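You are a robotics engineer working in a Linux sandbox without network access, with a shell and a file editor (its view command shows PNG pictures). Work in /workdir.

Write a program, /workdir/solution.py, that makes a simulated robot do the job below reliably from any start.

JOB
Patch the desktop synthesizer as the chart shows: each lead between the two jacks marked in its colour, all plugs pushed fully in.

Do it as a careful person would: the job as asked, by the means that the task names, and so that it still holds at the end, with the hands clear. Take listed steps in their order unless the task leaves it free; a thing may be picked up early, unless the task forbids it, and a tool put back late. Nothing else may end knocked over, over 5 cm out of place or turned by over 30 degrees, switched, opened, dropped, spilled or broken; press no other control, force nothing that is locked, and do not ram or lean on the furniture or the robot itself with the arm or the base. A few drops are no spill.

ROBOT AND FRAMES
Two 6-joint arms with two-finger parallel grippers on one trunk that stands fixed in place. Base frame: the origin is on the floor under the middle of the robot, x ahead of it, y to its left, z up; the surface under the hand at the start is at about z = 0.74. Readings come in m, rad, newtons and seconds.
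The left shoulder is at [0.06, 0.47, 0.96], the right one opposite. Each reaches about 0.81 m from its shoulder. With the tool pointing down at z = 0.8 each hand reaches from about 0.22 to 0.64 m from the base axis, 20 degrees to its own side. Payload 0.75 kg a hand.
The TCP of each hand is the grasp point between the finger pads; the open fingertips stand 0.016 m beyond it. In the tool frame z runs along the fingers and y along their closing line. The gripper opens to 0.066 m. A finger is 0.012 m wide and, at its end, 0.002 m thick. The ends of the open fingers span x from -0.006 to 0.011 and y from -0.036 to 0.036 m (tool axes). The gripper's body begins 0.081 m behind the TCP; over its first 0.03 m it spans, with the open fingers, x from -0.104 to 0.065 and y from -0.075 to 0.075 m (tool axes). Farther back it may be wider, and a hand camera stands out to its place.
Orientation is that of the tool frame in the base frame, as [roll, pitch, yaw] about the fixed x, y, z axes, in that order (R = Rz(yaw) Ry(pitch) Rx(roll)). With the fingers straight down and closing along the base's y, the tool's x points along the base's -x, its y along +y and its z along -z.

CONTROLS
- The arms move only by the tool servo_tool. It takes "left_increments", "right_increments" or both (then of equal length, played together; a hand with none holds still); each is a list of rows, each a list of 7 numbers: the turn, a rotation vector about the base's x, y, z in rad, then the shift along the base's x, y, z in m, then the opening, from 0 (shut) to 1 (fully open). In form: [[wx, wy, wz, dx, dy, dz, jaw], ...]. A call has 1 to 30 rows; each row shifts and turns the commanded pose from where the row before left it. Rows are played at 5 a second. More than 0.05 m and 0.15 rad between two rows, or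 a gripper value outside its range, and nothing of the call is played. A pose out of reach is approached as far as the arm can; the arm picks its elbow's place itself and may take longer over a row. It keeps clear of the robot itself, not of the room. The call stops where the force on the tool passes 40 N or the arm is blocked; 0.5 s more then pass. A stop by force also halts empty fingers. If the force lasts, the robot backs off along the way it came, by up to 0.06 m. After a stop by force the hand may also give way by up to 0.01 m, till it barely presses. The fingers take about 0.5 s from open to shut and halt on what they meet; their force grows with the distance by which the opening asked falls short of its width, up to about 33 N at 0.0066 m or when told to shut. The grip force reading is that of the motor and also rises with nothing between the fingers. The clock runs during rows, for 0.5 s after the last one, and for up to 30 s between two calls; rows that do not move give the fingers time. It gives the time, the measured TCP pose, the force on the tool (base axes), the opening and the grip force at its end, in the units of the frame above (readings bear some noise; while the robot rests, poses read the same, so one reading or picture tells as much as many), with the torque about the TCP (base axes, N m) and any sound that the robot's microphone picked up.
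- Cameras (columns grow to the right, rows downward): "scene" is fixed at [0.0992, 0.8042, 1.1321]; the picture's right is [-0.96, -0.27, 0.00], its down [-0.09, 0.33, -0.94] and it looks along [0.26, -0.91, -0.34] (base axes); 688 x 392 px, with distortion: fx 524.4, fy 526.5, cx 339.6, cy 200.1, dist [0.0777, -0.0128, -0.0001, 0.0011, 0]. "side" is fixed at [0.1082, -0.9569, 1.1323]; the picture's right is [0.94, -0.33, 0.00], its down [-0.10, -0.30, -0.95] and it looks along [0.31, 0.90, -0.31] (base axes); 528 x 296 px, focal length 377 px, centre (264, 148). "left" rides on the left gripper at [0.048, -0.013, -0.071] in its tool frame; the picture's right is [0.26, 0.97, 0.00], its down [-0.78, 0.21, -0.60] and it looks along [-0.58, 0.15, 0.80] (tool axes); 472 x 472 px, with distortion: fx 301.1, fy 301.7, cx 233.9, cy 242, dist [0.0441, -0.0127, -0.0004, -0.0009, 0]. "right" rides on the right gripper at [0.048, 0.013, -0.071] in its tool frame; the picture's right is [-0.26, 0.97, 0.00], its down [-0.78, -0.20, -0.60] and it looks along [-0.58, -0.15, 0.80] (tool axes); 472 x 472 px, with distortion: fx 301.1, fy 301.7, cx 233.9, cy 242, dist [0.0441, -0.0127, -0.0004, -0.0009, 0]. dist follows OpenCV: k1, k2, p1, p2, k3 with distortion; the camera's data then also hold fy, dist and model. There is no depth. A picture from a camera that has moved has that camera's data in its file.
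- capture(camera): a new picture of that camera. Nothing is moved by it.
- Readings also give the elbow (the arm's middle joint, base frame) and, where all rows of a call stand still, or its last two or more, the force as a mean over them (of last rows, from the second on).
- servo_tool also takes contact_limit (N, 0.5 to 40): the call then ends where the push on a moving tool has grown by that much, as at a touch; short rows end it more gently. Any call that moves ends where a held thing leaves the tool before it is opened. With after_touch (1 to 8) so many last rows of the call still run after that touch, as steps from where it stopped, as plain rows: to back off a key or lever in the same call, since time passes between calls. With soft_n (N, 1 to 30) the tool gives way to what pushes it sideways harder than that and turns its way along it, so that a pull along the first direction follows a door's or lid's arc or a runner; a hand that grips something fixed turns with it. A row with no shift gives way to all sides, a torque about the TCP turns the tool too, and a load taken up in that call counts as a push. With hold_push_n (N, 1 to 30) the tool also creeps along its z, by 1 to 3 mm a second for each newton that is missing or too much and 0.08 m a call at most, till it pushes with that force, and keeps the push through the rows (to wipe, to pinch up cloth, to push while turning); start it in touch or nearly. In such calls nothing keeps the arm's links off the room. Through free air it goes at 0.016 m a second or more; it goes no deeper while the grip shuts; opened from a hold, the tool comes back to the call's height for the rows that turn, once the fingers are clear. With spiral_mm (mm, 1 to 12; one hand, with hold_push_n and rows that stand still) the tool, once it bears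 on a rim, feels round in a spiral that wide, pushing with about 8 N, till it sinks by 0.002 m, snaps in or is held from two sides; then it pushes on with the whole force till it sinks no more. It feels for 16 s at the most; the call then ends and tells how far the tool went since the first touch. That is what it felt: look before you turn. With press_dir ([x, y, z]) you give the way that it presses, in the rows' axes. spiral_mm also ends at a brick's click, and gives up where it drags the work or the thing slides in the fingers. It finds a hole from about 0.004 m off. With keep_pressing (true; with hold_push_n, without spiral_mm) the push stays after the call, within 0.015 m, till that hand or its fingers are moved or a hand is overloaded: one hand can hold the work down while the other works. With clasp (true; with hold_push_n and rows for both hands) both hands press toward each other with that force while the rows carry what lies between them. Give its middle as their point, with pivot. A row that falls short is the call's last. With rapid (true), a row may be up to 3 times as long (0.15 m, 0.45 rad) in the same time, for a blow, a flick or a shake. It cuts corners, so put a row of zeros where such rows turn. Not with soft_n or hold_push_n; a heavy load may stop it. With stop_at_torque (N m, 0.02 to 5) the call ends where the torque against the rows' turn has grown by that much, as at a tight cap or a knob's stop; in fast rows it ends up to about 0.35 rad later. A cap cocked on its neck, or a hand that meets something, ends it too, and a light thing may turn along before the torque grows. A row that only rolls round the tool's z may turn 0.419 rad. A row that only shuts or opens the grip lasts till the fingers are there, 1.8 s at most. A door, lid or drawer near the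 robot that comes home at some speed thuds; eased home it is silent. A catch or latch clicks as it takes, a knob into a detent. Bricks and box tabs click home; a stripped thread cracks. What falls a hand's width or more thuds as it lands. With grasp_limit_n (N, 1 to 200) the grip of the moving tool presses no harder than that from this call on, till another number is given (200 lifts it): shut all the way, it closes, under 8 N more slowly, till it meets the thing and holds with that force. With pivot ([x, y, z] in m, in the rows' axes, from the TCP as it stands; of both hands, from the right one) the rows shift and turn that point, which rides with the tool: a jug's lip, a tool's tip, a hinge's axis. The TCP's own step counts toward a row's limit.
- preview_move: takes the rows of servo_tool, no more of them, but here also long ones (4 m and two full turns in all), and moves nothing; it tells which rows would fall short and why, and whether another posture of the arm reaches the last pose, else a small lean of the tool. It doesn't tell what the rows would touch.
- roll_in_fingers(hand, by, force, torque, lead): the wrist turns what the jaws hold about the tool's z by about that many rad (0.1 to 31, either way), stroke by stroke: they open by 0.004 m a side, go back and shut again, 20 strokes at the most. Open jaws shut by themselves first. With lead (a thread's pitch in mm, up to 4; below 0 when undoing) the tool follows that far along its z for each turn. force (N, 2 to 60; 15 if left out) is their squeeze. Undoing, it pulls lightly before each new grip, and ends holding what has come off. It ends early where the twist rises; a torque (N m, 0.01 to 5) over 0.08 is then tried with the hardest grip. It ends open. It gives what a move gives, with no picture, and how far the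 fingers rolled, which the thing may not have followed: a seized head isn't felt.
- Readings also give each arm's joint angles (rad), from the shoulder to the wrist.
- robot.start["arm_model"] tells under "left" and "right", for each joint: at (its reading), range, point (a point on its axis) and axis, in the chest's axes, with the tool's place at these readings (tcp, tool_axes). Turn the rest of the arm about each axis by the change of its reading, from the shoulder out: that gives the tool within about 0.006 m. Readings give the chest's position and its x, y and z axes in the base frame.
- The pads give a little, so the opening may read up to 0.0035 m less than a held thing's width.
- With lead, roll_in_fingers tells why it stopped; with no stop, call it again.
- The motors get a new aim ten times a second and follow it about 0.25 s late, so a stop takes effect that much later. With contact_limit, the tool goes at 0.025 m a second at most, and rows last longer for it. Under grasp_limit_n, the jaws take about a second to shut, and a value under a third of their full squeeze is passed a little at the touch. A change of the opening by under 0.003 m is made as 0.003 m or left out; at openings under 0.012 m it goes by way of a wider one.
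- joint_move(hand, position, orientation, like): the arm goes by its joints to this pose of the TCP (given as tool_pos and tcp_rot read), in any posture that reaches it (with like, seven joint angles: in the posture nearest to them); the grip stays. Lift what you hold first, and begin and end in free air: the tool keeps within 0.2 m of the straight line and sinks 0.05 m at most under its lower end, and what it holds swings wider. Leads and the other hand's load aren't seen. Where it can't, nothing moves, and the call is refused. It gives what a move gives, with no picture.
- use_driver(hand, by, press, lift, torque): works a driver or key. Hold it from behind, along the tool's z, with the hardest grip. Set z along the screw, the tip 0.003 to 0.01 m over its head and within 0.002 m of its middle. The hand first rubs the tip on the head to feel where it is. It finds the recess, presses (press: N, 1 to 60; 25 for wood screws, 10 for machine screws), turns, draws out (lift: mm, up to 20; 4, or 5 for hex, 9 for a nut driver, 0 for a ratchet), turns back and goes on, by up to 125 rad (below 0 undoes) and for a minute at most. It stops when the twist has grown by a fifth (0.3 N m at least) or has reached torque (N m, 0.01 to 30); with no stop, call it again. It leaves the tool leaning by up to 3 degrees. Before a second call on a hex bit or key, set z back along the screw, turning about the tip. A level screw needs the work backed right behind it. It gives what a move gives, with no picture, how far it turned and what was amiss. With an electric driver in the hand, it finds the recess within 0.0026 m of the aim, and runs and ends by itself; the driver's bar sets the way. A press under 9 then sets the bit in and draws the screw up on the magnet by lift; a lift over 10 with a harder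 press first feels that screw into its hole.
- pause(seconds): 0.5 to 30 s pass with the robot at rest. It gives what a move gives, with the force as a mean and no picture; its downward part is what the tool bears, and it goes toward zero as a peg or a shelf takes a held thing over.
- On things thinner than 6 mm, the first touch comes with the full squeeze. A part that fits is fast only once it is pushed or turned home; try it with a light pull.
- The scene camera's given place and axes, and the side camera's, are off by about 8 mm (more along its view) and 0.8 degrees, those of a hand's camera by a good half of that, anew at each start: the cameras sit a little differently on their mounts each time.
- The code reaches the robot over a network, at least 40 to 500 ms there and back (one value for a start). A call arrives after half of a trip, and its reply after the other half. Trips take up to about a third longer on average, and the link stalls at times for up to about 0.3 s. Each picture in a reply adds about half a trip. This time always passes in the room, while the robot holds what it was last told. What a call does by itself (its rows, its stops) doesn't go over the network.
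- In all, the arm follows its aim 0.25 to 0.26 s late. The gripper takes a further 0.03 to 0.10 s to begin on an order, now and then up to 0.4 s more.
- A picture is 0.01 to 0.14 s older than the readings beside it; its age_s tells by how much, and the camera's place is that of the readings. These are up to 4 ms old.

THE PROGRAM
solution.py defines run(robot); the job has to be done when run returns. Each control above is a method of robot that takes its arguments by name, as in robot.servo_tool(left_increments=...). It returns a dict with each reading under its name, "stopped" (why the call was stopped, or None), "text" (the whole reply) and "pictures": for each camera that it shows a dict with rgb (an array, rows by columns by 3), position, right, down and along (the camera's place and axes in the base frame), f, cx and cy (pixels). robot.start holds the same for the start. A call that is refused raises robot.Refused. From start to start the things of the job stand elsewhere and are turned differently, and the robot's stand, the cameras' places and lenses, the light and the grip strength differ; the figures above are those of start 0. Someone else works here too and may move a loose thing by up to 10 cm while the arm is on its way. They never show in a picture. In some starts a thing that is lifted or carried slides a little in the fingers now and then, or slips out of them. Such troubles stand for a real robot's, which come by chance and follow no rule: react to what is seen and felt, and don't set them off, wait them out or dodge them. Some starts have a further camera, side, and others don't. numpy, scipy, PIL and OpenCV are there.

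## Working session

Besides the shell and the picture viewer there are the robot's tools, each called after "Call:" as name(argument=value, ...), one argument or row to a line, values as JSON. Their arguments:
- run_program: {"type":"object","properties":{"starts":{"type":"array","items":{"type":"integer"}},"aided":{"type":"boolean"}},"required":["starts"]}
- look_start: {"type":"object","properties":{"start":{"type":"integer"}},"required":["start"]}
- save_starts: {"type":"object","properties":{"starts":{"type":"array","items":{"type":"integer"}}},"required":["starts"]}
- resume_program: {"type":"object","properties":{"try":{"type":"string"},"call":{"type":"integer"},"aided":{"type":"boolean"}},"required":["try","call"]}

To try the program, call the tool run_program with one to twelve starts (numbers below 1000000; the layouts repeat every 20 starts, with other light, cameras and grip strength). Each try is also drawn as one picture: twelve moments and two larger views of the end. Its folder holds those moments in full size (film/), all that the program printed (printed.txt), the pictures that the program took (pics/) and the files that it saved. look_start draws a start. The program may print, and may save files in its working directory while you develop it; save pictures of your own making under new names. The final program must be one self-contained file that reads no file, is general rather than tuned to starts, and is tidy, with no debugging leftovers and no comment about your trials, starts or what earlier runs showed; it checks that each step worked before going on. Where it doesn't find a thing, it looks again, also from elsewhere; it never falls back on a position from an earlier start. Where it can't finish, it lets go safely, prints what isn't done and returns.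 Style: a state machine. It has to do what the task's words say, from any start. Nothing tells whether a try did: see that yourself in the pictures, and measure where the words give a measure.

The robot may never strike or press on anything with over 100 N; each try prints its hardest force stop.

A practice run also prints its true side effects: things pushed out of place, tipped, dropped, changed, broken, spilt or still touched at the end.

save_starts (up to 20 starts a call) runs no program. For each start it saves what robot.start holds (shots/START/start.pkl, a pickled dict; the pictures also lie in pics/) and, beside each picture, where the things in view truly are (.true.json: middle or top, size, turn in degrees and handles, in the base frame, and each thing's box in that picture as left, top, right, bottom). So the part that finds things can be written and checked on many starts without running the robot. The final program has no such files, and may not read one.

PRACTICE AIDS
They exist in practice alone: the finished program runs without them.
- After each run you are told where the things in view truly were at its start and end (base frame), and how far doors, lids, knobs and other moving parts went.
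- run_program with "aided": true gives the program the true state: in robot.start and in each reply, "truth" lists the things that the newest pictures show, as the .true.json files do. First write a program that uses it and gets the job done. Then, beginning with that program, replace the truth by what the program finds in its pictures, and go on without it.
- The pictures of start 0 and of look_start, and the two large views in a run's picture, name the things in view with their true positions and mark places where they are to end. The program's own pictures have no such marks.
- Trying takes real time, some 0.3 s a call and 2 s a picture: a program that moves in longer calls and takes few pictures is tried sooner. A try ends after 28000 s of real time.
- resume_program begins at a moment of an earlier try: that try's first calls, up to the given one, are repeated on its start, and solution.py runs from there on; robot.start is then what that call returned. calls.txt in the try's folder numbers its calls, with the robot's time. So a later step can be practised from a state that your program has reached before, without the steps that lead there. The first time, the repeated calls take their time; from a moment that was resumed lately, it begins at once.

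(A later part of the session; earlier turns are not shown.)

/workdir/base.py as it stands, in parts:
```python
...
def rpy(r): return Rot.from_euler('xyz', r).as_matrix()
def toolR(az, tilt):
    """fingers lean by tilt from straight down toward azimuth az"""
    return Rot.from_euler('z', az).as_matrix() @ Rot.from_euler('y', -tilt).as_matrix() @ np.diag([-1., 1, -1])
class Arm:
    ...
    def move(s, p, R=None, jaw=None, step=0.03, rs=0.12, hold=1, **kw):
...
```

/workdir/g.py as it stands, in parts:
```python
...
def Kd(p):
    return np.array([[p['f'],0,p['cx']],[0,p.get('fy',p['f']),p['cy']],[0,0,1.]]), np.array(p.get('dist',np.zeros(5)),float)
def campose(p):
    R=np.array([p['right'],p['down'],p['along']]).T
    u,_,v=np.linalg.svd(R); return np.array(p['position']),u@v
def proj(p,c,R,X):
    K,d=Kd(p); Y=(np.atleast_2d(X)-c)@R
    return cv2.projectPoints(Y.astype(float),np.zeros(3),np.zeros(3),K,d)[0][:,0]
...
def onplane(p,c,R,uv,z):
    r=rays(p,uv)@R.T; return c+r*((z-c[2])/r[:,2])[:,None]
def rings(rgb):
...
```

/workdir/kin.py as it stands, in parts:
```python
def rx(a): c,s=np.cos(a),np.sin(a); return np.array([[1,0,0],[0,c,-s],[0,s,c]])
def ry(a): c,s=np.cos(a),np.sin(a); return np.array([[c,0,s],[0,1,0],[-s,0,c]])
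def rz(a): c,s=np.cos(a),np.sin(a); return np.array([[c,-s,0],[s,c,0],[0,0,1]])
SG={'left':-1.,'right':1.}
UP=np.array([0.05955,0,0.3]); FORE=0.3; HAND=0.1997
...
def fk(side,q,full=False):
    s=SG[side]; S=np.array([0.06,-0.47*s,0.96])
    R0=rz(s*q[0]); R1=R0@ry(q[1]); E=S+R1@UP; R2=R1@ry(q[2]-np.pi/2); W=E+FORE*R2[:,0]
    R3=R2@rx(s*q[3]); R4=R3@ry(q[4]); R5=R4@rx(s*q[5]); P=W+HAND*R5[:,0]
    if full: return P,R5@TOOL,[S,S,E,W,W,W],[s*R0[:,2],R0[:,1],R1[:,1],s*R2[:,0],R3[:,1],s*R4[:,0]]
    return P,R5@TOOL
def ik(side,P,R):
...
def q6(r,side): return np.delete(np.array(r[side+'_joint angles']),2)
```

Call:
run_program(
  starts=[1,12,7],
  aided=true,
)

```text
start 1: the program ran to its end; ended at 167 s after 108 calls; force stops 0; side effects: none; picture: runs/003_start1/film.png
truly, at the start (base frame, m): green patch lead middle [0.467, 0.326, 0.751]; green patch plug middle [0.336, 0.343, 0.755], turned -89.0 degrees; green patch plug middle [0.336, 0.308, 0.755], turned -90.0 degrees; red patch lead middle [0.468, 0.256, 0.751]; red patch plug middle [0.337, 0.273, 0.755], turned -89.0 degrees; red patch plug middle [0.337, 0.238, 0.755], turned -90.0 degrees; white patch lead middle [0.468, 0.186, 0.751]; white patch plug middle [0.337, 0.203, 0.755], turned -89.0 degrees; white patch plug middle [0.338, 0.168, 0.755], turned -90.0 degrees; yellow patch lead middle [0.472, -0.234, 0.751]; yellow patch plug middle [0.341, -0.217, 0.755], turned -89.0 degrees; yellow patch plug middle [0.341, -0.252, 0.755], turned -90.0 degrees; orange patch lead middle [0.473, -0.304, 0.751]; orange patch plug middle [0.342, -0.287, 0.755], turned -89.0 degrees; orange patch plug middle [0.342, -0.322, 0.755], turned -90.0 degrees; blue patch lead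 middle [0.473, -0.374, 0.751]
truly, at the end (base frame, m): green patch lead middle [0.467, 0.326, 0.751]; green patch plug middle [0.336, 0.343, 0.755], turned -89.0 degrees; green patch plug middle [0.336, 0.308, 0.755], turned -90.0 degrees; red patch lead middle [0.468, 0.256, 0.751]; red patch plug middle [0.337, 0.273, 0.755], turned -89.0 degrees; red patch plug middle [0.337, 0.238, 0.755], turned -90.0 degrees; white patch lead middle [0.468, 0.186, 0.751]; white patch plug middle [0.337, 0.203, 0.755], turned -89.0 degrees; white patch plug middle [0.338, 0.168, 0.755], turned -90.0 degrees; yellow patch lead middle [0.472, -0.234, 0.751]; yellow patch plug middle [0.341, -0.217, 0.755], turned -89.0 degrees; yellow patch plug middle [0.341, -0.252, 0.755], turned -90.0 degrees; orange patch lead middle [0.473, -0.304, 0.751]; orange patch plug middle [0.342, -0.287, 0.755], turned -89.0 degrees; orange patch plug middle [0.342, -0.322, 0.755], turned -90.0 degrees; blue patch lead middle [0.473, -0.374, 0.751]
  -4.4345 -13.9426] [-0.54  2.3  -0.02] F [11.6, 8.9, -1.6] 0.066 None []
right t 117.1 cmd [ 0.407  -0.0626  0.9043] err [ -4.4669  -2.7664 -14.9479] [-0.99  2.05  0.37] F [3.9, 4.1, -3.2] 0.066 None []
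right t 120.0 cmd [ 0.41   -0.196   0.9425] err [-0.5737 -1.8686 -7.4385] [-0.54  2.15  0.02] F [7.2, 5.6, -1.3] 0.066 None []
right t 122.6 cmd [ 0.4226 -0.1699  0.9378] err [-3.825  -3.8981 -0.0478] [0.27 1.71 0.35] F [-6.3, -4.9, 0.3] 0.066 None []
right t 125.5 cmd [ 0.4274 -0.0517  0.9053] err [-3.9723 -3.5161 -1.747 ] [0.12 1.05 0.3 ] F [-6.5, -8.1, -1.1] 0.066 None []
right t 128.0 cmd [ 0.4137 -0.0786  0.9122] err [ -3.1573  -3.4764 -13.6419] [-1.13  2.41  0.36] F [8.8, 9.3, 0.0] 0.066 None []
right t 131.1 cmd [ 0.4462 -0.0346  0.8649] err [-2.9581 -4.3797 -2.0371] [0.22 0.9  0.42] F [-7.6, -8.7, 0.0] 0.066 None []
right t 133.8 cmd [0.3848 0.0023 0.9545] err [ -3.3983  -3.3714 -19.5251] [-1.43  1.69  0.52] F [1.4, 2.3, -5.0] 0.066 None []
right t 136.5 cmd [ 0.4163 -0.089   0.8943] err [ -2.8889  -3.5049 -12.3245] [-0.91  1.39  0.27] F [6.5, 9.4, -1.8] 0.066 None []
right t 139.2 cmd [ 0.435  -0.1104  0.8463] err [-4.9422 -3.2606 -0.2238] [-0.04 -0.01  0.52] F [-5.6, -6.8, 0.5] 0.066 None []
right t 142.7 cmd [ 0.4014 -0.1054  0.8978] err [ -3.2187  -3.1689 -10.6244] [-0.69  1.51  0.42] F [5.3, 6.9, -2.4] 0.066 None []
right t 145.2 cmd [ 0.4371 -0.1038  0.8485] err [-4.4301 -4.7578 -1.2914] [0.16 0.56 0.63] F [-4.9, -5.0, 0.0] 0.066 None []
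right t 147.5 cmd [ 0.4019 -0.1327  0.8461] err [-2.4429 -5.5813 -8.5633] [-0.49  1.14  0.06] F [5.8, 5.9, -3.2] 0.066 None []
right t 150.2 cmd [ 0.4011 -0.0289  0.8876] err [-1.8855 -6.4384 -1.7354] [-0.02  0.66  0.34] F [-4.7, -7.1, 0.5] 0.066 None []
right t 152.8 cmd [ 0.4597 -0.0373  0.864 ] err [-4.1079 -4.1377 -2.6715] [-0.04  0.81  0.42] F [-4.2, -6.4, 1.5] 0.066 None []
right t 155.5 cmd [0.3772 0.0071 0.8626] err [-3.5547 -4.9015 -1.5345] [-0.08  0.41  0.71] F [-2.8, -8.3, 1.1] 0.066 None []
right t 158.6 cmd [ 0.4019 -0.0887  0.872 ] err [-3.532  -4.097  -4.1484] [-0.77  0.18  1.05] F [-1.1, -2.4, -1.0] 0.066 None []
right t 162.2 cmd [ 0.3175 -0.0168  0.8551] err [ -1.8093  -6.4289 -10.4544] [-1.18  0.79  0.17] F [2.5, 7.8, -4.3] 0.066 None []
right t 164.7 cmd [ 0.3283 -0.0606  0.8971] err [-2.6013 -2.7778 -7.5096] [-0.79  0.79  0.64] F [2.7, 6.2, -3.3] 0.066 None []
right t 167.0 cmd [ 0.2983 -0.0606  0.9771] err [ -2.0013  -3.7778 -10.3096] [-1.4   0.7   0.55] F [1.1, 1.1, -4.7] 0.066 None []

start 12: the program ran to its end; ended at 128 s after 108 calls; force stops 0; side effects: none; picture: runs/003_start12/film.png
truly, at the start (base frame, m): green patch lead middle [0.366, 0.275, 0.751]; green patch plug middle [0.235, 0.292, 0.755], turned -90.0 degrees; green patch plug middle [0.235, 0.257, 0.755], turned -90.0 degrees; red patch lead middle [0.366, 0.205, 0.751]; red patch plug middle [0.235, 0.222, 0.755], turned -90.0 degrees; red patch plug middle [0.235, 0.187, 0.755], turned -90.0 degrees; white patch lead middle [0.366, 0.135, 0.751]; white patch plug middle [0.235, 0.152, 0.755], turned -90.0 degrees; white patch plug middle [0.235, 0.117, 0.755], turned -90.0 degrees; yellow patch lead middle [0.366, -0.285, 0.751]; yellow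 patch plug middle [0.235, -0.268, 0.755], turned -90.0 degrees; yellow patch plug middle [0.235, -0.303, 0.755], turned -90.0 degrees; orange patch lead middle [0.366, -0.355, 0.751]; orange patch plug middle [0.235, -0.338, 0.755], turned -90.0 degrees; orange patch plug middle [0.235, -0.373, 0.755], turned -90.0 degrees; blue patch lead middle [0.366, -0.425, 0.751]
truly, at the end (base frame, m): green patch lead middle [0.366, 0.275, 0.751]; green patch plug middle [0.235, 0.292, 0.755], turned -90.0 degrees; green patch plug middle [0.235, 0.257, 0.755], turned -90.0 degrees; red patch lead middle [0.366, 0.205, 0.751]; red patch plug middle [0.235, 0.222, 0.755], turned -90.0 degrees; red patch plug middle [0.235, 0.187, 0.755], turned -90.0 degrees; white patch lead middle [0.366, 0.135, 0.751]; white patch plug middle [0.235, 0.152, 0.755], turned -90.0 degrees; white patch plug middle [0.235, 0.117, 0.755], turned -90.0 degrees; yellow patch lead middle [0.366, -0.285, 0.751]; yellow patch plug middle [0.235, -0.268, 0.755], turned -90.0 degrees; yellow patch plug middle [0.235, -0.303, 0.755], turned -90.0 degrees; orange patch lead middle [0.366, -0.355, 0.751]; orange patch plug middle [0.235, -0.338, 0.755], turned -90.0 degrees; orange patch plug middle [0.235, -0.373, 0.755], turned -90.0 degrees; blue patch lead middle [0.366, -0.425, 0.751]
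0.895 ] err [-0.6291 -3.2249 -6.0657] [-0.87  0.22  0.09] F [5.6, 7.5, -0.9] 0.066 None []
right t 89.7 cmd [ 0.2815 -0.0893  0.955 ] err [-0.518  -2.9765 -9.743 ] [-1.51  0.26  0.26] F [0.1, 1.2, -4.1] 0.066 None []
right t 91.4 cmd [ 0.3319 -0.0419  0.9553] err [-1.2469 -2.3607 -0.6349] [-0.3  -0.47 -0.2 ] F [-5.9, -9.4, -1.7] 0.066 None []
right t 94.5 cmd [ 0.3611 -0.1573  0.8714] err [-1.548  -3.0345 -5.5426] [-0.21  1.37 -0.16] F [5.2, 5.9, -0.9] 0.066 None []
right t 96.2 cmd [ 0.3025 -0.1136  0.9043] err [-2.7669 -4.2664 -8.9479] [-0.59  1.33  0.08] F [0.0, -0.2, -4.9] 0.066 None []
right t 97.7 cmd [ 0.3229 -0.1027  0.9053] err [-2.1723 -3.2161 -0.047 ] [0.12 0.68 0.09] F [-0.7, -1.5, -0.7] 0.066 None []
right t 99.4 cmd [ 0.3417 -0.0856  0.8649] err [-2.3581 -5.1797  0.4629] [0.22 0.57 0.16] F [-3.3, -5.7, 0.5] 0.066 None []
right t 101.3 cmd [ 0.2803 -0.0487  0.9545] err [-0.8983 -3.3714 -9.8251] [-1.02  0.94  0.12] F [-0.1, -0.1, -4.6] 0.066 None []
right t 103.8 cmd [ 0.3305 -0.1614  0.8463] err [0.2578 0.4394 6.3762] [ 0.35 -0.75  0.55] F [0.7, 1.6, 3.4] 0.066 None []
right t 106.5 cmd [ 0.2969 -0.1564  0.8978] err [-0.4187 -1.4689 -2.5244] [-0.36  0.24  0.09] F [3.5, 6.4, -1.4] 0.066 None []
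right t 109.6 cmd [ 0.3401 -0.0509  0.8885] err [-0.0837 -4.3235 -0.1539] [-0.57 -0.73  0.43] F [-4.1, -9.2, 0.6] 0.066 None []
right t 112.0 cmd [ 0.3326 -0.1548  0.8485] err [-1.6301 -2.6578 -3.2914] [-0.23  0.43 -0.16] F [4.0, 7.1, -3.4] 0.066 None []
right t 113.6 cmd [ 0.2974 -0.1837  0.8461] err [ 0.6571 -3.2813 -0.2633] [-0.22  0.38 -0.23] F [3.7, 5.5, -2.6] 0.066 None []
right t 115.9 cmd [ 0.3169 -0.0794  0.8627] err [-3.5343 -4.37   -1.1853] [0.16 0.77 0.29] F [-4.0, -5.2, 0.5] 0.066 None []
right t 118.2 cmd [ 0.3552 -0.0883  0.864 ] err [-2.5079 -5.7377 -0.0715] [-0.14  0.17  0.16] F [-2.4, -6.6, 0.8] 0.066 None []
right t 120.0 cmd [ 0.2727 -0.0439  0.8626] err [-2.9547 -6.3015  1.5655] [-0.11 -0.43  0.54] F [-0.4, -6.7, 0.6] 0.066 None []
right t 122.4 cmd [ 0.2974 -0.1397  0.872 ] err [-0.232  -2.097   0.3516] [-0.8  -0.62  0.9 ] F [1.2, 2.8, -1.2] 0.066 None []
right t 124.1 cmd [ 0.2906 -0.0647  0.8432] err [-2.1915 -8.3451  1.1291] [-0.62 -0.25  0.02] F [-0.8, -8.0, 1.5] 0.066 None []
right t 126.8 cmd [ 0.2238 -0.1116  0.8971] err [ 0.4987 -3.1778 -1.1096] [-0.28 -0.11 -0.05] F [-0.1, 7.2, -4.0] 0.066 None []
right t 128.3 cmd [ 0.1938 -0.1116  0.9771] err [-1.1013 -4.1778 -5.9096] [-0.88 -0.18  0.26] F [-0.7, 0.8, -5.1] 0.066 None []

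start 7: the program ran to its end; ended at 156 s after 108 calls; force stops 0; side effects: none; picture: runs/003_start7/film.png
truly, at the start (base frame, m): green patch lead middle [0.421, 0.373, 0.751]; green patch plug middle [0.29, 0.389, 0.755], turned -89.0 degrees; green patch plug middle [0.29, 0.354, 0.755], turned -89.0 degrees; red patch lead middle [0.422, 0.303, 0.751]; red patch plug middle [0.291, 0.319, 0.755], turned -89.0 degrees; red patch plug middle [0.291, 0.284, 0.755], turned -89.0 degrees; white patch lead middle [0.423, 0.233, 0.751]; white patch plug middle [0.292, 0.249, 0.755], turned -89.0 degrees; white patch plug middle [0.292, 0.214, 0.755], turned -89.0 degrees; yellow patch lead middle [0.429, -0.187, 0.751]; yellow patch plug middle [0.298, -0.171, 0.755], turned -89.0 degrees; yellow patch plug middle [0.299, -0.206, 0.755], turned -89.0 degrees; orange patch lead middle [0.43, -0.257, 0.751]; orange patch plug middle [0.299, -0.241, 0.755], turned -89.0 degrees; orange patch plug middle [0.3, -0.276, 0.755], turned -89.0 degrees; blue patch lead middle [0.431, -0.327, 0.751]
truly, at the end (base frame, m): green patch lead middle [0.421, 0.373, 0.751]; green patch plug middle [0.29, 0.389, 0.755], turned -89.0 degrees; green patch plug middle [0.29, 0.354, 0.755], turned -89.0 degrees; red patch lead middle [0.422, 0.303, 0.751]; red patch plug middle [0.291, 0.319, 0.755], turned -89.0 degrees; red patch plug middle [0.291, 0.284, 0.755], turned -89.0 degrees; white patch lead middle [0.423, 0.233, 0.751]; white patch plug middle [0.292, 0.249, 0.755], turned -89.0 degrees; white patch plug middle [0.292, 0.214, 0.755], turned -89.0 degrees; yellow patch lead middle [0.429, -0.187, 0.751]; yellow patch plug middle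 [0.298, -0.171, 0.755], turned -89.0 degrees; yellow patch plug middle [0.299, -0.206, 0.755], turned -89.0 degrees; orange patch lead middle [0.43, -0.257, 0.751]; orange patch plug middle [0.299, -0.241, 0.755], turned -89.0 degrees; orange patch plug middle [0.3, -0.276, 0.755], turned -89.0 degrees; blue patch lead middle [0.431, -0.327, 0.751]
.0326  0.9122] err [ -3.3573  -1.5764 -10.3419] [-0.77  1.9   0.48] F [7.1, 10.1, -1.2] 0.066 None []
right t 107.6 cmd [0.4017 0.0114 0.8649] err [-2.6581 -4.4797  0.2629] [0.28 0.47 0.27] F [-7.0, -11.1, 0.4] 0.066 None []
right t 110.2 cmd [ 0.423  -0.0854  0.8686] err [ -4.3278  -3.0451 -10.3458] [-0.6   0.98  0.19] F [7.4, 9.2, -1.4] 0.066 None []
right t 112.5 cmd [ 0.3952 -0.0686  0.9511] err [ -1.3582  -2.9729 -11.9711] [-1.1   0.89  0.31] F [0.4, 0.4, -3.7] 0.066 None []
right t 115.1 cmd [0.3403 0.0483 0.9545] err [-2.2983 -3.1714 -0.8251] [0.12 0.56 0.35] F [-5.3, -8.8, -1.8] 0.066 None []
right t 118.1 cmd [ 0.3905 -0.0644  0.8463] err [-2.6422 -2.4606 -1.7238] [-0.28 -0.22  0.35] F [1.7, 2.2, 0.2] 0.066 None []
right t 121.3 cmd [0.3882 0.0233 0.8714] err [-3.5495 -5.1169 -0.7565] [0.06 0.59 0.21] F [-2.9, -6.1, 1.1] 0.066 None []
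right t 123.7 cmd [ 0.3569 -0.0594  0.8978] err [-3.0187 -1.4689 -8.7244] [-0.56  1.19  0.74] F [5.1, 9.3, -0.8] 0.066 None []
right t 125.8 cmd [ 0.3926 -0.0578  0.8485] err [-3.9301 -5.5578  0.5086] [0.02 0.21 0.5 ] F [-3.4, -6.3, 2.5] 0.066 None []
right t 128.0 cmd [ 0.3574 -0.0867  0.8461] err [-1.0429 -4.9813 -7.1633] [-0.49  0.83  0.35] F [5.3, 8.1, -3.4] 0.066 None []
right t 130.8 cmd [0.3769 0.0176 0.8627] err [-4.3343 -4.97   -0.3853] [0.33 0.84 0.77] F [-5.8, -7.7, 0.3] 0.066 None []
right t 135.0 cmd [ 0.4185 -0.053   0.8682] err [-2.7557 -1.763  -0.3615] [-0.37 -0.36  1.04] F [-3.3, -5.4, 0.8] 0.066 None []
right t 138.0 cmd [0.4152 0.0087 0.864 ] err [ -4.2079  -4.2377 -14.8715] [-1.02  0.84  0.6 ] F [5.3, 11.2, -3.5] 0.066 None []
right t 140.4 cmd [0.3327 0.0531 0.8626] err [-5.1547 -4.2015 -1.5345] [0.15 0.29 1.02] F [-3.2, -9.0, 0.4] 0.066 None []
right t 143.2 cmd [ 0.3574 -0.0427  0.872 ] err [-3.832  -5.197  -5.4484] [-1.41 -0.29  1.  ] F [0.4, -1.7, -1.4] 0.066 None []
right t 146.2 cmd [ 0.3587 -0.0882  0.8623] err [-3.0803 -2.9927 -5.9318] [-0.48  0.64  0.53] F [3.1, 6.7, -4.5] 0.066 None []
right t 148.9 cmd [0.3506 0.0323 0.8432] err [-0.5915 -3.3451 -0.3709] [-0.48 -0.6   1.01] F [-2.3, -12.7, 1.1] 0.066 None []
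right t 150.9 cmd [0.3035 0.0601 0.8637] err [-3.6134 -3.1574 -2.5283] [-0.59 -0.35  1.13] F [-1.9, -13.2, 1.3] 0.066 None []
right t 153.9 cmd [ 0.2838 -0.0146  0.8971] err [-1.9013 -1.7778 -6.9096] [-0.72  0.3   0.82] F [-0.4, 8.0, -3.8] 0.066 None []
right t 156.0 cmd [ 0.2538 -0.0146  0.9771] err [  0.4987  -2.2778 -11.3096] [-1.2   0.22  0.92] F [1.2, 1.8, -5.6] 0.066 None []
```

```bash
cd /workdir; cat > t3.py <<'E'
from g import *
exec(open('kin.py').read())
JK=[(c,r) for c in range(6) for r in (1,2)]+[(3,0)]
def grid(px=0.05,py=0.04): return np.array([[(1-r)*py,(2.5-c)*px,0] for c,r in JK])
out={}
for s in (1,12,7):
    st,log=pickle.load(open(f'runs/003_start{s}/log.pkl','rb'))
    T=st['truth']
    w=min([t['centre'] for t in T if t['name']=='white patch plug'],key=lambda c:c[1]); y=max([t['centre'] for t in T if t['name']=='yellow patch plug'],key=lambda c:c[1])
    yaw=np.arctan2(y[0]-w[0],w[1]-y[1])
    C=(np.array(w)+np.array(y))/2+rz(yaw)@[0.125,0,0.036]
    G=grid()@rz(yaw).T+C; obs=[]
    for i,l in enumerate(log):
        if l[0]!='cap': continue
        p=l[4]['pictures'][l[1]]; r=rings(p['rgb']); c,R=campose(p)
        if len(r)<4: continue
        X=onplane(p,c,R,r[:,:2],C[2]); best=None
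        for x in X:
            for g in G:
                d=(g-x)[:2]
                if np.linalg.norm(d)>0.022: continue
                D=np.linalg.norm((X[:,None,:2]+d)-G[None,:,:2],axis=2); n=(D.min(1)<0.011)
                sc=n.sum()-np.linalg.norm(d)*20
                if best is None or sc>best[0]: best=(sc,n,D.argmin(1))
        if best is None or best[1].sum()<5: continue
        n,j=best[1],best[2][best[1]]
        K,d=Kd(p); rv=cv2.Rodrigues(R.T)[0]; tv=(-R.T@c).reshape(3,1)
        ok,rv,tv=cv2.solvePnP(G[j],r[n,:2].copy(),K,d,rv,tv,True)
        R2=cv2.Rodrigues(rv)[0].T; c2=-R2@tv[:,0]; e=np.linalg.norm(proj(p,c2,R2,G[j])-r[n,:2],axis=1)
        m=log[i-1]
        if e.max()<3: obs.append(dict(side=l[1],p={k:v for k,v in p.items() if k!='rgb'},uv=r[n,:2],j=j,c=c,R=R,c2=c2,R2=R2,read=m[4],cp=m[2],cR=m[3],sz=r[n,3]))
        if s==1: print(l[1][0],len(j),e.max().round(2),((c2-c)*1000).round(1),np.degrees(Rot.from_matrix(R2@R.T).as_rotvec()).round(1),q6(m[4],l[1]).round(2))
    out[s]=(C,yaw,obs); print(s,C,yaw,len(obs))
pickle.dump(out,open('cal.pkl','wb'))
E
python3 t3.py
```

```text
l 8 0.26 [15.9  2.4 -7. ] [-1.6  4.1  2.4] [0.83 0.78 0.72 0.02 1.76 0.06]
l 5 0.5 [15.6  1.1 -3.4] [-1.9  3.5  3. ] [0.77 0.8  0.89 0.05 1.47 1.17]
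l 9 0.36 [ 8.3  0.  -7.6] [-1.5  3.3  2.8] [ 0.74  0.83  0.76  0.01  1.57 -0.51]
l 12 0.62 [11.3  1.6 -5.4] [-1.1  3.7  3. ] [ 0.85  0.83  0.84  0.04  1.43 -0.38]
l 6 0.45 [17.4  0.1 -3.3] [-1.5  4.2  3.3] [ 0.84  0.77  0.96 -0.05  1.4   0.89]
l 9 0.36 [14.1  3.2 -5.6] [-1.2  4.3  2.6] [ 0.92  0.85  0.72  0.01  1.37 -0.03]
l 7 0.35 [16.9  0.9 -6. ] [-1.8  3.9  3.2] [ 0.89  0.64  1.05 -0.21  1.33  0.98]
l 8 9.56 [32.6 29.4 12.8] [-5.4  9.3 -1.8] [ 1.09  0.65  1.05 -0.27  1.32  1.19]
l 6 0.55 [ 9.6  3.2 -6.3] [-1.9  3.9  2.4] [ 0.82  0.96  0.64  0.13  1.26 -0.39]
l 7 18.7 [25.5 15.9  6.1] [-4.4  9.9 -0.8] [ 0.97  0.85  0.96 -0.15  1.04  0.47]
l 7 0.44 [11.7 -3.  -3.9] [-1.8  4.   3.8] [ 0.73  0.53  1.56  0.22  0.71 -0.47]
l 5 0.11 [20.3  0.7 -4.3] [-1.   3.7  4.3] [ 1.08  0.45  1.61 -0.36  0.83  0.94]
l 7 0.23 [14.4  1.8 -3.9] [-1.3  4.2  3.4] [ 0.92  0.68  1.29  0.09  0.7  -0.15]
l 7 0.18 [12.4 -1.6 -2.5] [-1.7  4.1  3.5] [ 0.78  0.64  1.49  0.41  0.61 -0.73]
l 8 0.38 [13.9 -0.2 -4.6] [-1.6  4.3  3.5] [ 0.86  0.55  1.47  0.13  0.63 -0.21]
l 5 0.19 [20.8  4.9 -4.9] [-1.4  2.7  4.3] [ 1.11  0.79  1.15 -0.65  1.3   1.78]
l 5 0.15 [15.8 -0.5 -3. ] [-1.5  4.2  3.8] [ 0.87  0.53  1.7   0.19  0.33 -0.25]
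l 5 0.13 [24.2  3.3 -5.5] [-1.1  3.1  4.6] [ 1.24  0.48  1.58 -0.72  0.94  1.56]
l 5 0.17 [21.3  4.5 -5.5] [-1.4  2.9  4.4] [ 1.14  0.69  1.28 -0.69  1.13  1.64]
l 6 11.01 [16.7 18.8  3.7] [-2.2  4.8 -0.8] [ 1.21  0.69  1.3  -0.78  0.97  1.5 ]
l 5 0.22 [22.6  1.8 -3.6] [-1.8  2.4  5. ] [ 1.01  0.44  1.9  -1.24  0.48  1.71]
r 7 1.53 [13.3  8.5 -7.5] [-2.5 -0.7  2.6] [0.72 0.84 0.82 0.02 1.62 0.01]
r 8 0.47 [14.8  6.5 -8.3] [-2.7 -0.3  2.4] [0.75 0.94 0.64 0.07 1.72 0.37]
r 10 0.43 [16.4  4.5 -8.2] [-2.8 -0.5  2.2] [0.86 0.9  0.65 0.01 1.62 0.46]
r 8 0.37 [15.1  1.4 -7.4] [-2.7 -0.2  2.7] [ 0.82  0.76  1.   -0.02  1.4   1.04]
r 10 0.28 [17.4  0.  -9.8] [-2.6 -0.5  2.3] [ 0.94  0.72  0.89 -0.03  1.55  1.24]
r 5 0.21 [17.4  5.  -5.8] [-2.2 -0.2  3.2] [ 0.76  0.56  1.4  -0.01  1.17  0.4 ]
r 5 0.56 [12.9  8.5 -5.8] [-3.3 -1.1  2.2] [ 0.8   0.91  0.74  0.02  1.43 -0.  ]
r 5 0.64 [12.9  8.5 -5.6] [-2.1 -0.9  3. ] [ 0.71  0.73  1.14  0.04  1.23 -0.26]
r 10 0.42 [16.9  6.1 -6. ] [-2.6 -0.9  2.8] [0.87 0.65 1.17 0.   1.26 0.14]
r 7 0.11 [ 14.6  12.9 -10.2] [-2.  -1.2  3.1] [ 0.63  0.3   1.58  0.08  1.2  -0.6 ]
r 7 0.23 [16.2 10.3 -8.5] [-2.3 -0.9  3.1] [ 0.67  0.34  1.53  0.06  1.16 -0.26]
r 7 0.35 [15.8  6.1 -6.3] [-2.5 -1.   2.7] [ 0.84  0.64  1.14  0.02  1.2  -0.04]
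r 9 0.31 [14.   8.6 -6.6] [-2.2 -1.5  3. ] [ 0.8   0.55  1.32  0.11  1.13 -0.44]
r 7 0.52 [14.6  4.7 -5. ] [-2.9 -1.2  2.5] [ 0.86  0.76  1.08 -0.06  1.11  0.34]
r 10 0.23 [18.9  3.3 -6.8] [-3.  -1.2  2.2] [ 1.01  0.66  1.02 -0.13  1.27  0.55]
r 9 0.37 [17.3  3.5 -5.2] [-3.  -0.8  2.7] [ 0.89  0.53  1.42 -0.22  1.03  0.88]
r 5 0.34 [15.7  2.1 -3. ] [-3.  -0.2  2.7] [ 0.88  0.61  1.43 -0.36  1.01  1.39]
r 8 0.84 [17.4  6.9 -4.4] [-2.9 -1.2  2.8] [ 0.86  0.36  1.72 -0.18  0.7   0.43]
r 5 0.46 [15.7  5.9 -2.3] [-3.  -1.   2.9] [ 0.86  0.48  1.7  -0.42  0.58  0.83]
r 5 0.19 [17.2  6.5 -1.4] [-2.9 -1.   3.2] [ 0.87  0.39  1.9  -0.51  0.49  0.93]
r 8 0.23 [16.9  4.5 -3.4] [-3.  -1.5  2.6] [ 0.97  0.5   1.53 -0.29  0.68  0.6 ]
r 6 0.28 [18.3  1.7 -1.6] [-3.  -1.6  2.3] [ 1.14  0.63  1.44 -0.68  0.78  1.31]
r 5 0.25 [16.6  2.  -0.3] [-3.  -0.8  2.1] [ 1.09  0.63  1.46 -0.77  1.16  1.87]
r 7 0.17 [19.9  6.3 -0.4] [-2.4 -2.4  2.5] [ 1.2   0.3   2.07 -1.57  0.52  2.03]
1 [ 0.4645 -0.0235  0.791 ] 0.007792050087557589 42
12 [ 0.36   -0.0755  0.791 ] 0.0 49
7 [0.42   0.0234 0.791 ] 0.01558315408507754 43
```

```bash
cd /workdir; cat > t4.py <<'E'
from g import *
import sys
exec(open('kin.py').read())
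JK=[(c,r) for c in range(6) for r in (1,2)]+[(3,0)]
G0=np.array([[(1-r)*0.04,(2.5-c)*0.05,0] for c,r in JK])
D=pickle.load(open('cal.pkl','rb'))
def grav(side,q):
    s=SG[side]; S=np.array([0.06,-0.47*s,0.96])
    R0=rz(s*q[0]); R1=R0@ry(q[1]); E=S+R1@UP; R2=R1@ry(q[2]-np.pi/2); W=E+FORE*R2[:,0]
    R3=R2@rx(s*q[3]); R4=R3@ry(q[4]); R5=R4@rx(s*q[5])
    M=[(1,0.80,S+R1@[0.02,0,0.226]),(2,0.79,E+R2@[0.106,0,0]),(3,0.32,E+R3@[0.251,0,0]),(4,0.41,W+R4@[0.047,0,0.0106]),(5,0.42,W+R5@[0.096,0,0.034]),(5,0.17,W+R5@[0.155,0,0])]
    _,_,pt,ax=fk(side,q,True)
    return np.array([sum(np.cross(x-pt[j],[0,0,-9.81*m])@ax[j] for k,m,x in M if k>=j) for j in range(6)])
for s,(C,yaw,obs) in D.items():
    prev={}
    for o in obs:
        o['q']=q6(o['read'],o['side']); o['tau']=grav(o['side'],o['q'])
        P,R,pt,ax=fk(o['side'],o['q'],True)
        F=np.array(o['read'][o['side']+'_ft_force']); Mo=np.array(o['read'][o['side']+'_moment'])
        o['fr']=np.array([ax[j]@(np.cross(P-pt[j],F)+Mo) for j in range(6)])
        qc=ik(o['side'],o['cp'],o['cR']); o['eq']=qc-o['q']
def cam(o,off,mount,k,b,f):
    q=o['q']; dq=off+k*o['tau']+b*np.tanh(o['tau']/0.05)+f*o['fr']
    P0,R0=fk(o['side'],q); P1,R1=fk(o['side'],q+dq); dR=R1@R0.T
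    c=P1+dR@(o['c']-P0); R=dR@o['R']
    return c+R@mount[:3],R@Rot.from_rotvec(mount[3:]).as_matrix()
def fit(s,use,verbose=True):
    C,yaw,obs=D[s]
    def unpack(x):
        G=G0@rz(x[3]).T+x[:3]; a={}
        for i,side in enumerate(('left','right')):
            y=x[4+30*i:34+30*i]; a[side]=(y[:6],y[6:12],y[12:18]*use[0],y[18:24]*use[1],y[24:30]*use[2])
        return G,a
    x0=np.r_[C,yaw,np.zeros(60)]
    sig=np.r_[0.03,0.03,0.03,0.05,np.tile(np.r_[[0.02]*6,[0.003]*3,[0.01]*3,0.01,0.01,0.01,.1,.1,.1,[0.02]*6,0.01,0.01,0.01,.05,.05,.05],2)]
    def res(x,full=True):
        G,a=unpack(x); r=[]
        for o in obs:
            c,R=cam(o,*a[o['side']]); r.append((proj(o['p'],c,R,G[o['j']])-o['uv']).ravel())
        return np.r_[np.concatenate(r),(x-x0)/sig*0.7] if full else np.concatenate(r)
    x=least_squares(res,x0,x_scale=sig,loss='soft_l1',max_nfev=15).x
    r=res(x,False); print(s,use,'rms',r.std().round(2),'max',abs(r).max().round(1),x[:4])
    G,a=unpack(x)
    if verbose:
        for side in a: print(' ',side,'off',np.degrees(a[side][0]).round(2),'mnt',(a[side][1][:3]*1000).round(1),np.degrees(a[side][1][3:]).round(2),'\n     k',np.degrees(a[side][2]).round(2),'b',np.degrees(a[side][3]).round(2),'f',np.degrees(a[side][4]).round(2))
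if __name__=='__main__':
  print(np.array([o['tau'] for o in D[1][2]])[::5].round(2))
  for s in D:
    fit(s,(0,0,0),False); fit(s,(1,0,0),False); fit(s,(1,1,0),False); fit(s,(1,1,1))
E
time python3 t4.py
```

```text
[[ 0.   11.23  4.62 -0.01  0.08  0.  ]
 [ 0.   11.83  4.9  -0.01  0.35  0.  ]
 [ 0.   10.86  4.74 -0.05  0.54  0.  ]
 [ 0.    9.23  4.3   0.48  0.04 -0.  ]
 [ 0.   11.81  4.7   0.05  0.15 -0.  ]
 [ 0.   10.91  4.56 -0.06  0.21  0.  ]
 [ 0.    9.98  4.64 -0.13  0.28  0.  ]
 [ 0.    8.57  4.44  0.11  0.44  0.  ]
 [ 0.    9.84  4.03  0.55 -0.17 -0.  ]]
1 (0, 0, 0) rms 1.93 max 7.0 [ 0.4482 -0.0255  0.78    0.015 ]
1 (1, 0, 0) rms 1.99 max 8.6 [ 0.4477 -0.0262  0.7894  0.0123]
1 (1, 1, 0) rms 1.89 max 7.6 [ 0.4479 -0.0281  0.7904  0.0081]
1 (1, 1, 1) rms 1.59 max 6.5 [ 0.449  -0.0301  0.7884  0.0056]
  left off [-0.5  -0.07 -0.5   3.63  0.75  1.66] mnt [-2.7  0.1  4.8] [ 0.04  0.31 -0.18] 
     k [-0.    0.08  0.14 -2.79  1.06 -0.04] b [-0.   -0.07 -0.5   0.8   0.1  -0.03] f [-0.03  0.03 -0.04  1.2   0.09 -0.21]
  right off [ 0.61  0.14 -0.69 -1.69  0.74 -1.1 ] mnt [2.2 3.3 1.7] [-0.34 -0.48 -0.8 ] 
     k [-0.    0.06  0.36  0.18 -1.1  -0.52] b [ 0.    0.14 -0.69 -0.26  0.14 -0.42] f [ 0.12  0.02 -0.   -0.84  0.02 -0.18]
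12 (0, 0, 0) rms 2.21 max 8.7 [ 0.3508 -0.0722  0.7864  0.0047]
12 (1, 0, 0) rms 1.98 max 6.8 [ 0.3516 -0.0736  0.7929  0.0005]
12 (1, 1, 0) rms 1.91 max 8.9 [ 0.3541 -0.0718  0.792   0.0037]
12 (1, 1, 1) rms 1.63 max 6.3 [ 0.3516 -0.0723  0.7888  0.0007]
  left off [ 0.48  0.11 -0.6  -1.35 -0.25 -1.41] mnt [-2.9 -5.4  5.2] [0.08 0.26 0.81] 
     k [-0.    0.04  0.19 -1.12  0.81  0.66] b [-0.    0.11 -0.6  -0.1  -0.17  0.53] f [ 0.04 -0.01  0.01 -0.16 -0.02  4.12]
  right off [ 0.32  0.72 -1.49  0.42 -0.53  1.19] mnt [ 5.9  0.5 -3.7] [-0.77 -1.57 -0.08] 
     k [-0.   -0.03  0.55 -0.68 -0.36 -1.88] b [ 0.    0.72 -1.49 -0.19 -0.17 -1.51] f [ 0.12 -0.07 -0.03 -0.13  0.08 -1.18]
7 (0, 0, 0) rms 2.3 max 11.2 [0.4094 0.0252 0.7901 0.0192]
7 (1, 0, 0) rms 1.79 max 7.1 [0.4128 0.027  0.7878 0.0215]
7 (1, 1, 0) rms 1.7 max 6.8 [0.4122 0.0261 0.7884 0.0173]
7 (1, 1, 1) rms 1.53 max 6.9 [0.4102 0.0252 0.7908 0.0147]
  left off [-0.4   0.75 -1.19  0.32  2.55  0.77] mnt [1.4 2.1 2. ] [ 0.07 -0.08 -0.07] 
     k [ 0.   -0.01  0.14 -0.88  1.4  -1.54] b [ 0.    0.75 -1.19  0.04 -0.12 -1.77] f [-0.04 -0.07 -0.01 -0.21  0.04 -1.09]
  right off [ 0.65  0.89 -2.43 -0.38 -0.61 -1.78] mnt [0.  0.5 6.4] [ 0.08 -0.42 -0.36] 
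     k [ 0.   -0.09  0.96 -1.03 -1.1  -1.57] b [-0.    0.89 -2.43 -0.33 -0.08 -1.85] f [ 0.07 -0.07 -0.01 -0.47  0.04  0.05]
real	0m35.364s
user	0m47.976s
sys	0m0.081s
```

```bash
cd /workdir; cat > t5.py <<'E'
from t4 import *
for s in (1,12,7):
  st,log=pickle.load(open(f'runs/003_start{s}/log.pkl','rb'))
  for side in ('left','right'):
    rows=[];pq=None
    for l in log:
        if l[0]=='move' and l[1]==side:
            r=l[4]; q=ik(side,np.array(r[side+'_tool_pos']),rpy(r[side+'_tcp_rot'])); qc=ik(side,l[2],l[3])
            if q is None or qc is None: continue
            P,R,pt,ax=fk(side,q,True); F=np.array(r[side+'_ft_force']); Mo=np.array(r[side+'_moment'])
            fr=np.array([ax[j]@(np.cross(P-pt[j],F)+Mo) for j in range(6)])
            if pq is not None: rows.append(np.c_[qc-q,fr,grav(side,q),q-pq])
            pq=q
    A=np.array(rows)
    print(s,side)
    for j in range(6):
        e,f,t,d=A[:,j].T
        X=np.c_[np.tanh(d/0.02),t*(j in(1,2,3,4)),np.ones(len(e))*(j not in (1,2))]; c=np.linalg.lstsq(X,e,rcond=None)[0]
        X2=np.c_[f,X[:,1:]]; c2=np.linalg.lstsq(X2,e,rcond=None)[0]
        print('  j',j,'dir model(mrad)',(c*1000).round(1),'res',((e-X@c).std()*1000).round(1),'| force model',(c2*1000).round(1),'res',((e-X2@c2).std()*1000).round(1),'fmax',abs(f).max().round(2))
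  if s==12: break
E
python3 t5.py
```

```text
1 left
  j 0 dir model(mrad) [-1.3  0.   0.8] res 3.8 | force model [1.4 0.  0.7] res 3.9 fmax 2.38
  j 1 dir model(mrad) [12.   0.1  0. ] res 9.2 | force model [-4.3  0.2  0. ] res 13.6 fmax 2.58
  j 2 dir model(mrad) [ 9.1 -5.2  0. ] res 12.9 | force model [-3.1 -4.8  0. ] res 14.2 fmax 3.55
  j 3 dir model(mrad) [ -0.9  43.9 -16.5] res 11.1 | force model [-21.6  54.  -17.4] res 10.5 fmax 0.69
  j 4 dir model(mrad) [  2.9 -13.7   7.8] res 10.1 | force model [  0.6 -18.1   7.9] res 10.4 fmax 3.29
  j 5 dir model(mrad) [-3.8  0.   5.3] res 15.1 | force model [-140.9    0.     5.6] res 14.8 fmax 0.08
1 right
  j 0 dir model(mrad) [0.6 0.  4.4] res 3.7 | force model [0.1 0.  4.4] res 3.7 fmax 1.16
  j 1 dir model(mrad) [14.3 -0.1  0. ] res 6.9 | force model [ 0.4 -0.3  0. ] res 15.2 fmax 2.57
  j 2 dir model(mrad) [ 6.7 -4.4  0. ] res 11.7 | force model [-3.3 -4.2  0. ] res 10.7 fmax 3.51
  j 3 dir model(mrad) [ -0.3  37.1 -17.2] res 6.6 | force model [  4.9  35.7 -17.2] res 6.6 fmax 0.31
  j 4 dir model(mrad) [  3.8 -14.7   8.6] res 11.5 | force model [  2.2 -19.9   9.1] res 11.4 fmax 2.86
  j 5 dir model(mrad) [-1.2  0.  11.8] res 7.8 | force model [-77.4   0.   11.8] res 7.3 fmax 0.09
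12 left
  j 0 dir model(mrad) [-0.5  0.   0.5] res 4.9 | force model [1.4 0.  0.2] res 4.8 fmax 1.51
  j 1 dir model(mrad) [14.6 -0.4  0. ] res 6.3 | force model [ 0.6 -0.5  0. ] res 14.7 fmax 2.74
  j 2 dir model(mrad) [ 6.7 -2.6  0. ] res 9.3 | force model [-3.  -2.3  0. ] res 8.6 fmax 3.83
  j 3 dir model(mrad) [ -3.2  46.6 -16.7] res 11.2 | force model [  1.   51.7 -17.3] res 11.4 fmax 0.41
  j 4 dir model(mrad) [1.2 6.  1.1] res 7.7 | force model [0.9 3.6 1.4] res 7.5 fmax 3.26
  j 5 dir model(mrad) [-4.   0.   8.1] res 14.2 | force model [-221.3    0.     5.6] res 12.3 fmax 0.08
12 right
  j 0 dir model(mrad) [-0.2  0.   1.5] res 4.2 | force model [1.4 0.  1.5] res 4.1 fmax 1.47
  j 1 dir model(mrad) [9.4 0.3 0. ] res 7.1 | force model [-2.5  0.5  0. ] res 11.1 fmax 2.03
  j 2 dir model(mrad) [ 6.7 -3.   0. ] res 8.7 | force model [-3.9 -3.2  0. ] res 7.2 fmax 3.45
  j 3 dir model(mrad) [ 1.9 41.9 -7.1] res 12.1 | force model [-5.5 40.8 -7. ] res 12.2 fmax 0.55
  j 4 dir model(mrad) [3.2 7.3 2. ] res 4.0 | force model [2.6 1.6 2.4] res 3.9 fmax 2.3
  j 5 dir model(mrad) [-2.4  0.   3.8] res 11.6 | force model [-4.   0.   3.3] res 11.8 fmax 0.08
```

```bash
cd /workdir; cat > exp.py <<'E'
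def run(robot):
    log=[]; out=open('out.txt','w')
    import contextlib,io
    with contextlib.redirect_stdout(io.StringIO()):
        L=Arm(robot,'left',log); R=Arm(robot,'right',log)
        R.move([0.30,-0.36,1.02]); L.move([0.44,0.02,0.87],toolR(-0.3,0.87),jaw=0.2)
    p0=L.cp.copy(); cmd=np.zeros(3)
    def step(d,n=1,hold=0,tag='',**kw):
        nonlocal cmd
        d=np.array(d)/1000; cmd+=d*n
        r=robot.servo_tool(left_increments=[[0,0,0,*map(float,d),0.2]]*n+[[0]*6+[0.2]]*hold,**kw)
        print(tag,'t',r['time'],'cmd',(cmd*1000).round(1),'got',((np.array(r['left_tool_pos'])-p0)*1000).round(1),np.degrees(Rot.from_matrix(rpy(r['left_tcp_rot'])@L.cR.T).as_rotvec()).round(1),'F',r['left_ft_force'],file=out)
        return r
    for i in range(3): step([0,0,0],tag='still')
    for i in range(2):
        r=robot.pause(seconds=2); print('pause',((np.array(r['left_tool_pos'])-p0)*1000).round(1),file=out)
    for d in ([0,0,-2],[0,0,2],[2,0,0],[-2,0,0],[0,2,0],[0,-2,0]):
        for i in range(7): step(d)
    for k in range(2):
        step([0,0,20],2); step([0,0,-20],2); step([0,0,0])
    step([0,0,20],2); step([0,0,-2],20); step([0,0,0]);step([0,0,0])
    print(robot.preview_move(left_increments=[[0,0,0,0,0,0.01,0.2]])['text'],file=out)
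    print(robot.preview_move(left_increments=[[0,0,0,-0.3,0,-0.05,0.2]]),file=out)
E
cat base.py kin.py exp.py > solution.py
```

```text
(no output)
```

Call:
run_program(
  starts=[1],
)

```text
start 1: the program ran to its end; ended at 80 s after 61 calls; force stops 0; side effects: none; picture: runs/004_start1/film.png
truly, at the start (base frame, m): green patch lead middle [0.467, 0.326, 0.751]; green patch plug middle [0.336, 0.343, 0.755], turned -89.0 degrees; green patch plug middle [0.336, 0.308, 0.755], turned -90.0 degrees; red patch lead middle [0.468, 0.256, 0.751]; red patch plug middle [0.337, 0.273, 0.755], turned -89.0 degrees; red patch plug middle [0.337, 0.238, 0.755], turned -90.0 degrees; white patch lead middle [0.468, 0.186, 0.751]; white patch plug middle [0.337, 0.203, 0.755], turned -89.0 degrees; white patch plug middle [0.338, 0.168, 0.755], turned -90.0 degrees; yellow patch lead middle [0.472, -0.234, 0.751]; yellow patch plug middle [0.341, -0.217, 0.755], turned -89.0 degrees; yellow patch plug middle [0.341, -0.252, 0.755], turned -90.0 degrees; orange patch lead middle [0.473, -0.304, 0.751]; orange patch plug middle [0.342, -0.287, 0.755], turned -89.0 degrees; orange patch plug middle [0.342, -0.322, 0.755], turned -90.0 degrees; blue patch lead middle [0.473, -0.374, 0.751]
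truly, at the end (base frame, m): green patch lead middle [0.467, 0.326, 0.751]; green patch plug middle [0.336, 0.343, 0.755], turned -89.0 degrees; green patch plug middle [0.336, 0.308, 0.755], turned -90.0 degrees; red patch lead middle [0.468, 0.256, 0.751]; red patch plug middle [0.337, 0.273, 0.755], turned -89.0 degrees; red patch plug middle [0.337, 0.238, 0.755], turned -90.0 degrees; white patch lead middle [0.468, 0.186, 0.751]; white patch plug middle [0.337, 0.203, 0.755], turned -89.0 degrees; white patch plug middle [0.338, 0.168, 0.755], turned -90.0 degrees; yellow patch lead middle [0.472, -0.234, 0.751]; yellow patch plug middle [0.341, -0.217, 0.755], turned -89.0 degrees; yellow patch plug middle [0.341, -0.252, 0.755], turned -90.0 degrees; orange patch lead middle [0.473, -0.304, 0.751]; orange patch plug middle [0.342, -0.287, 0.755], turned -89.0 degrees; orange patch plug middle [0.342, -0.322, 0.755], turned -90.0 degrees; blue patch lead middle [0.473, -0.374, 0.751]
```

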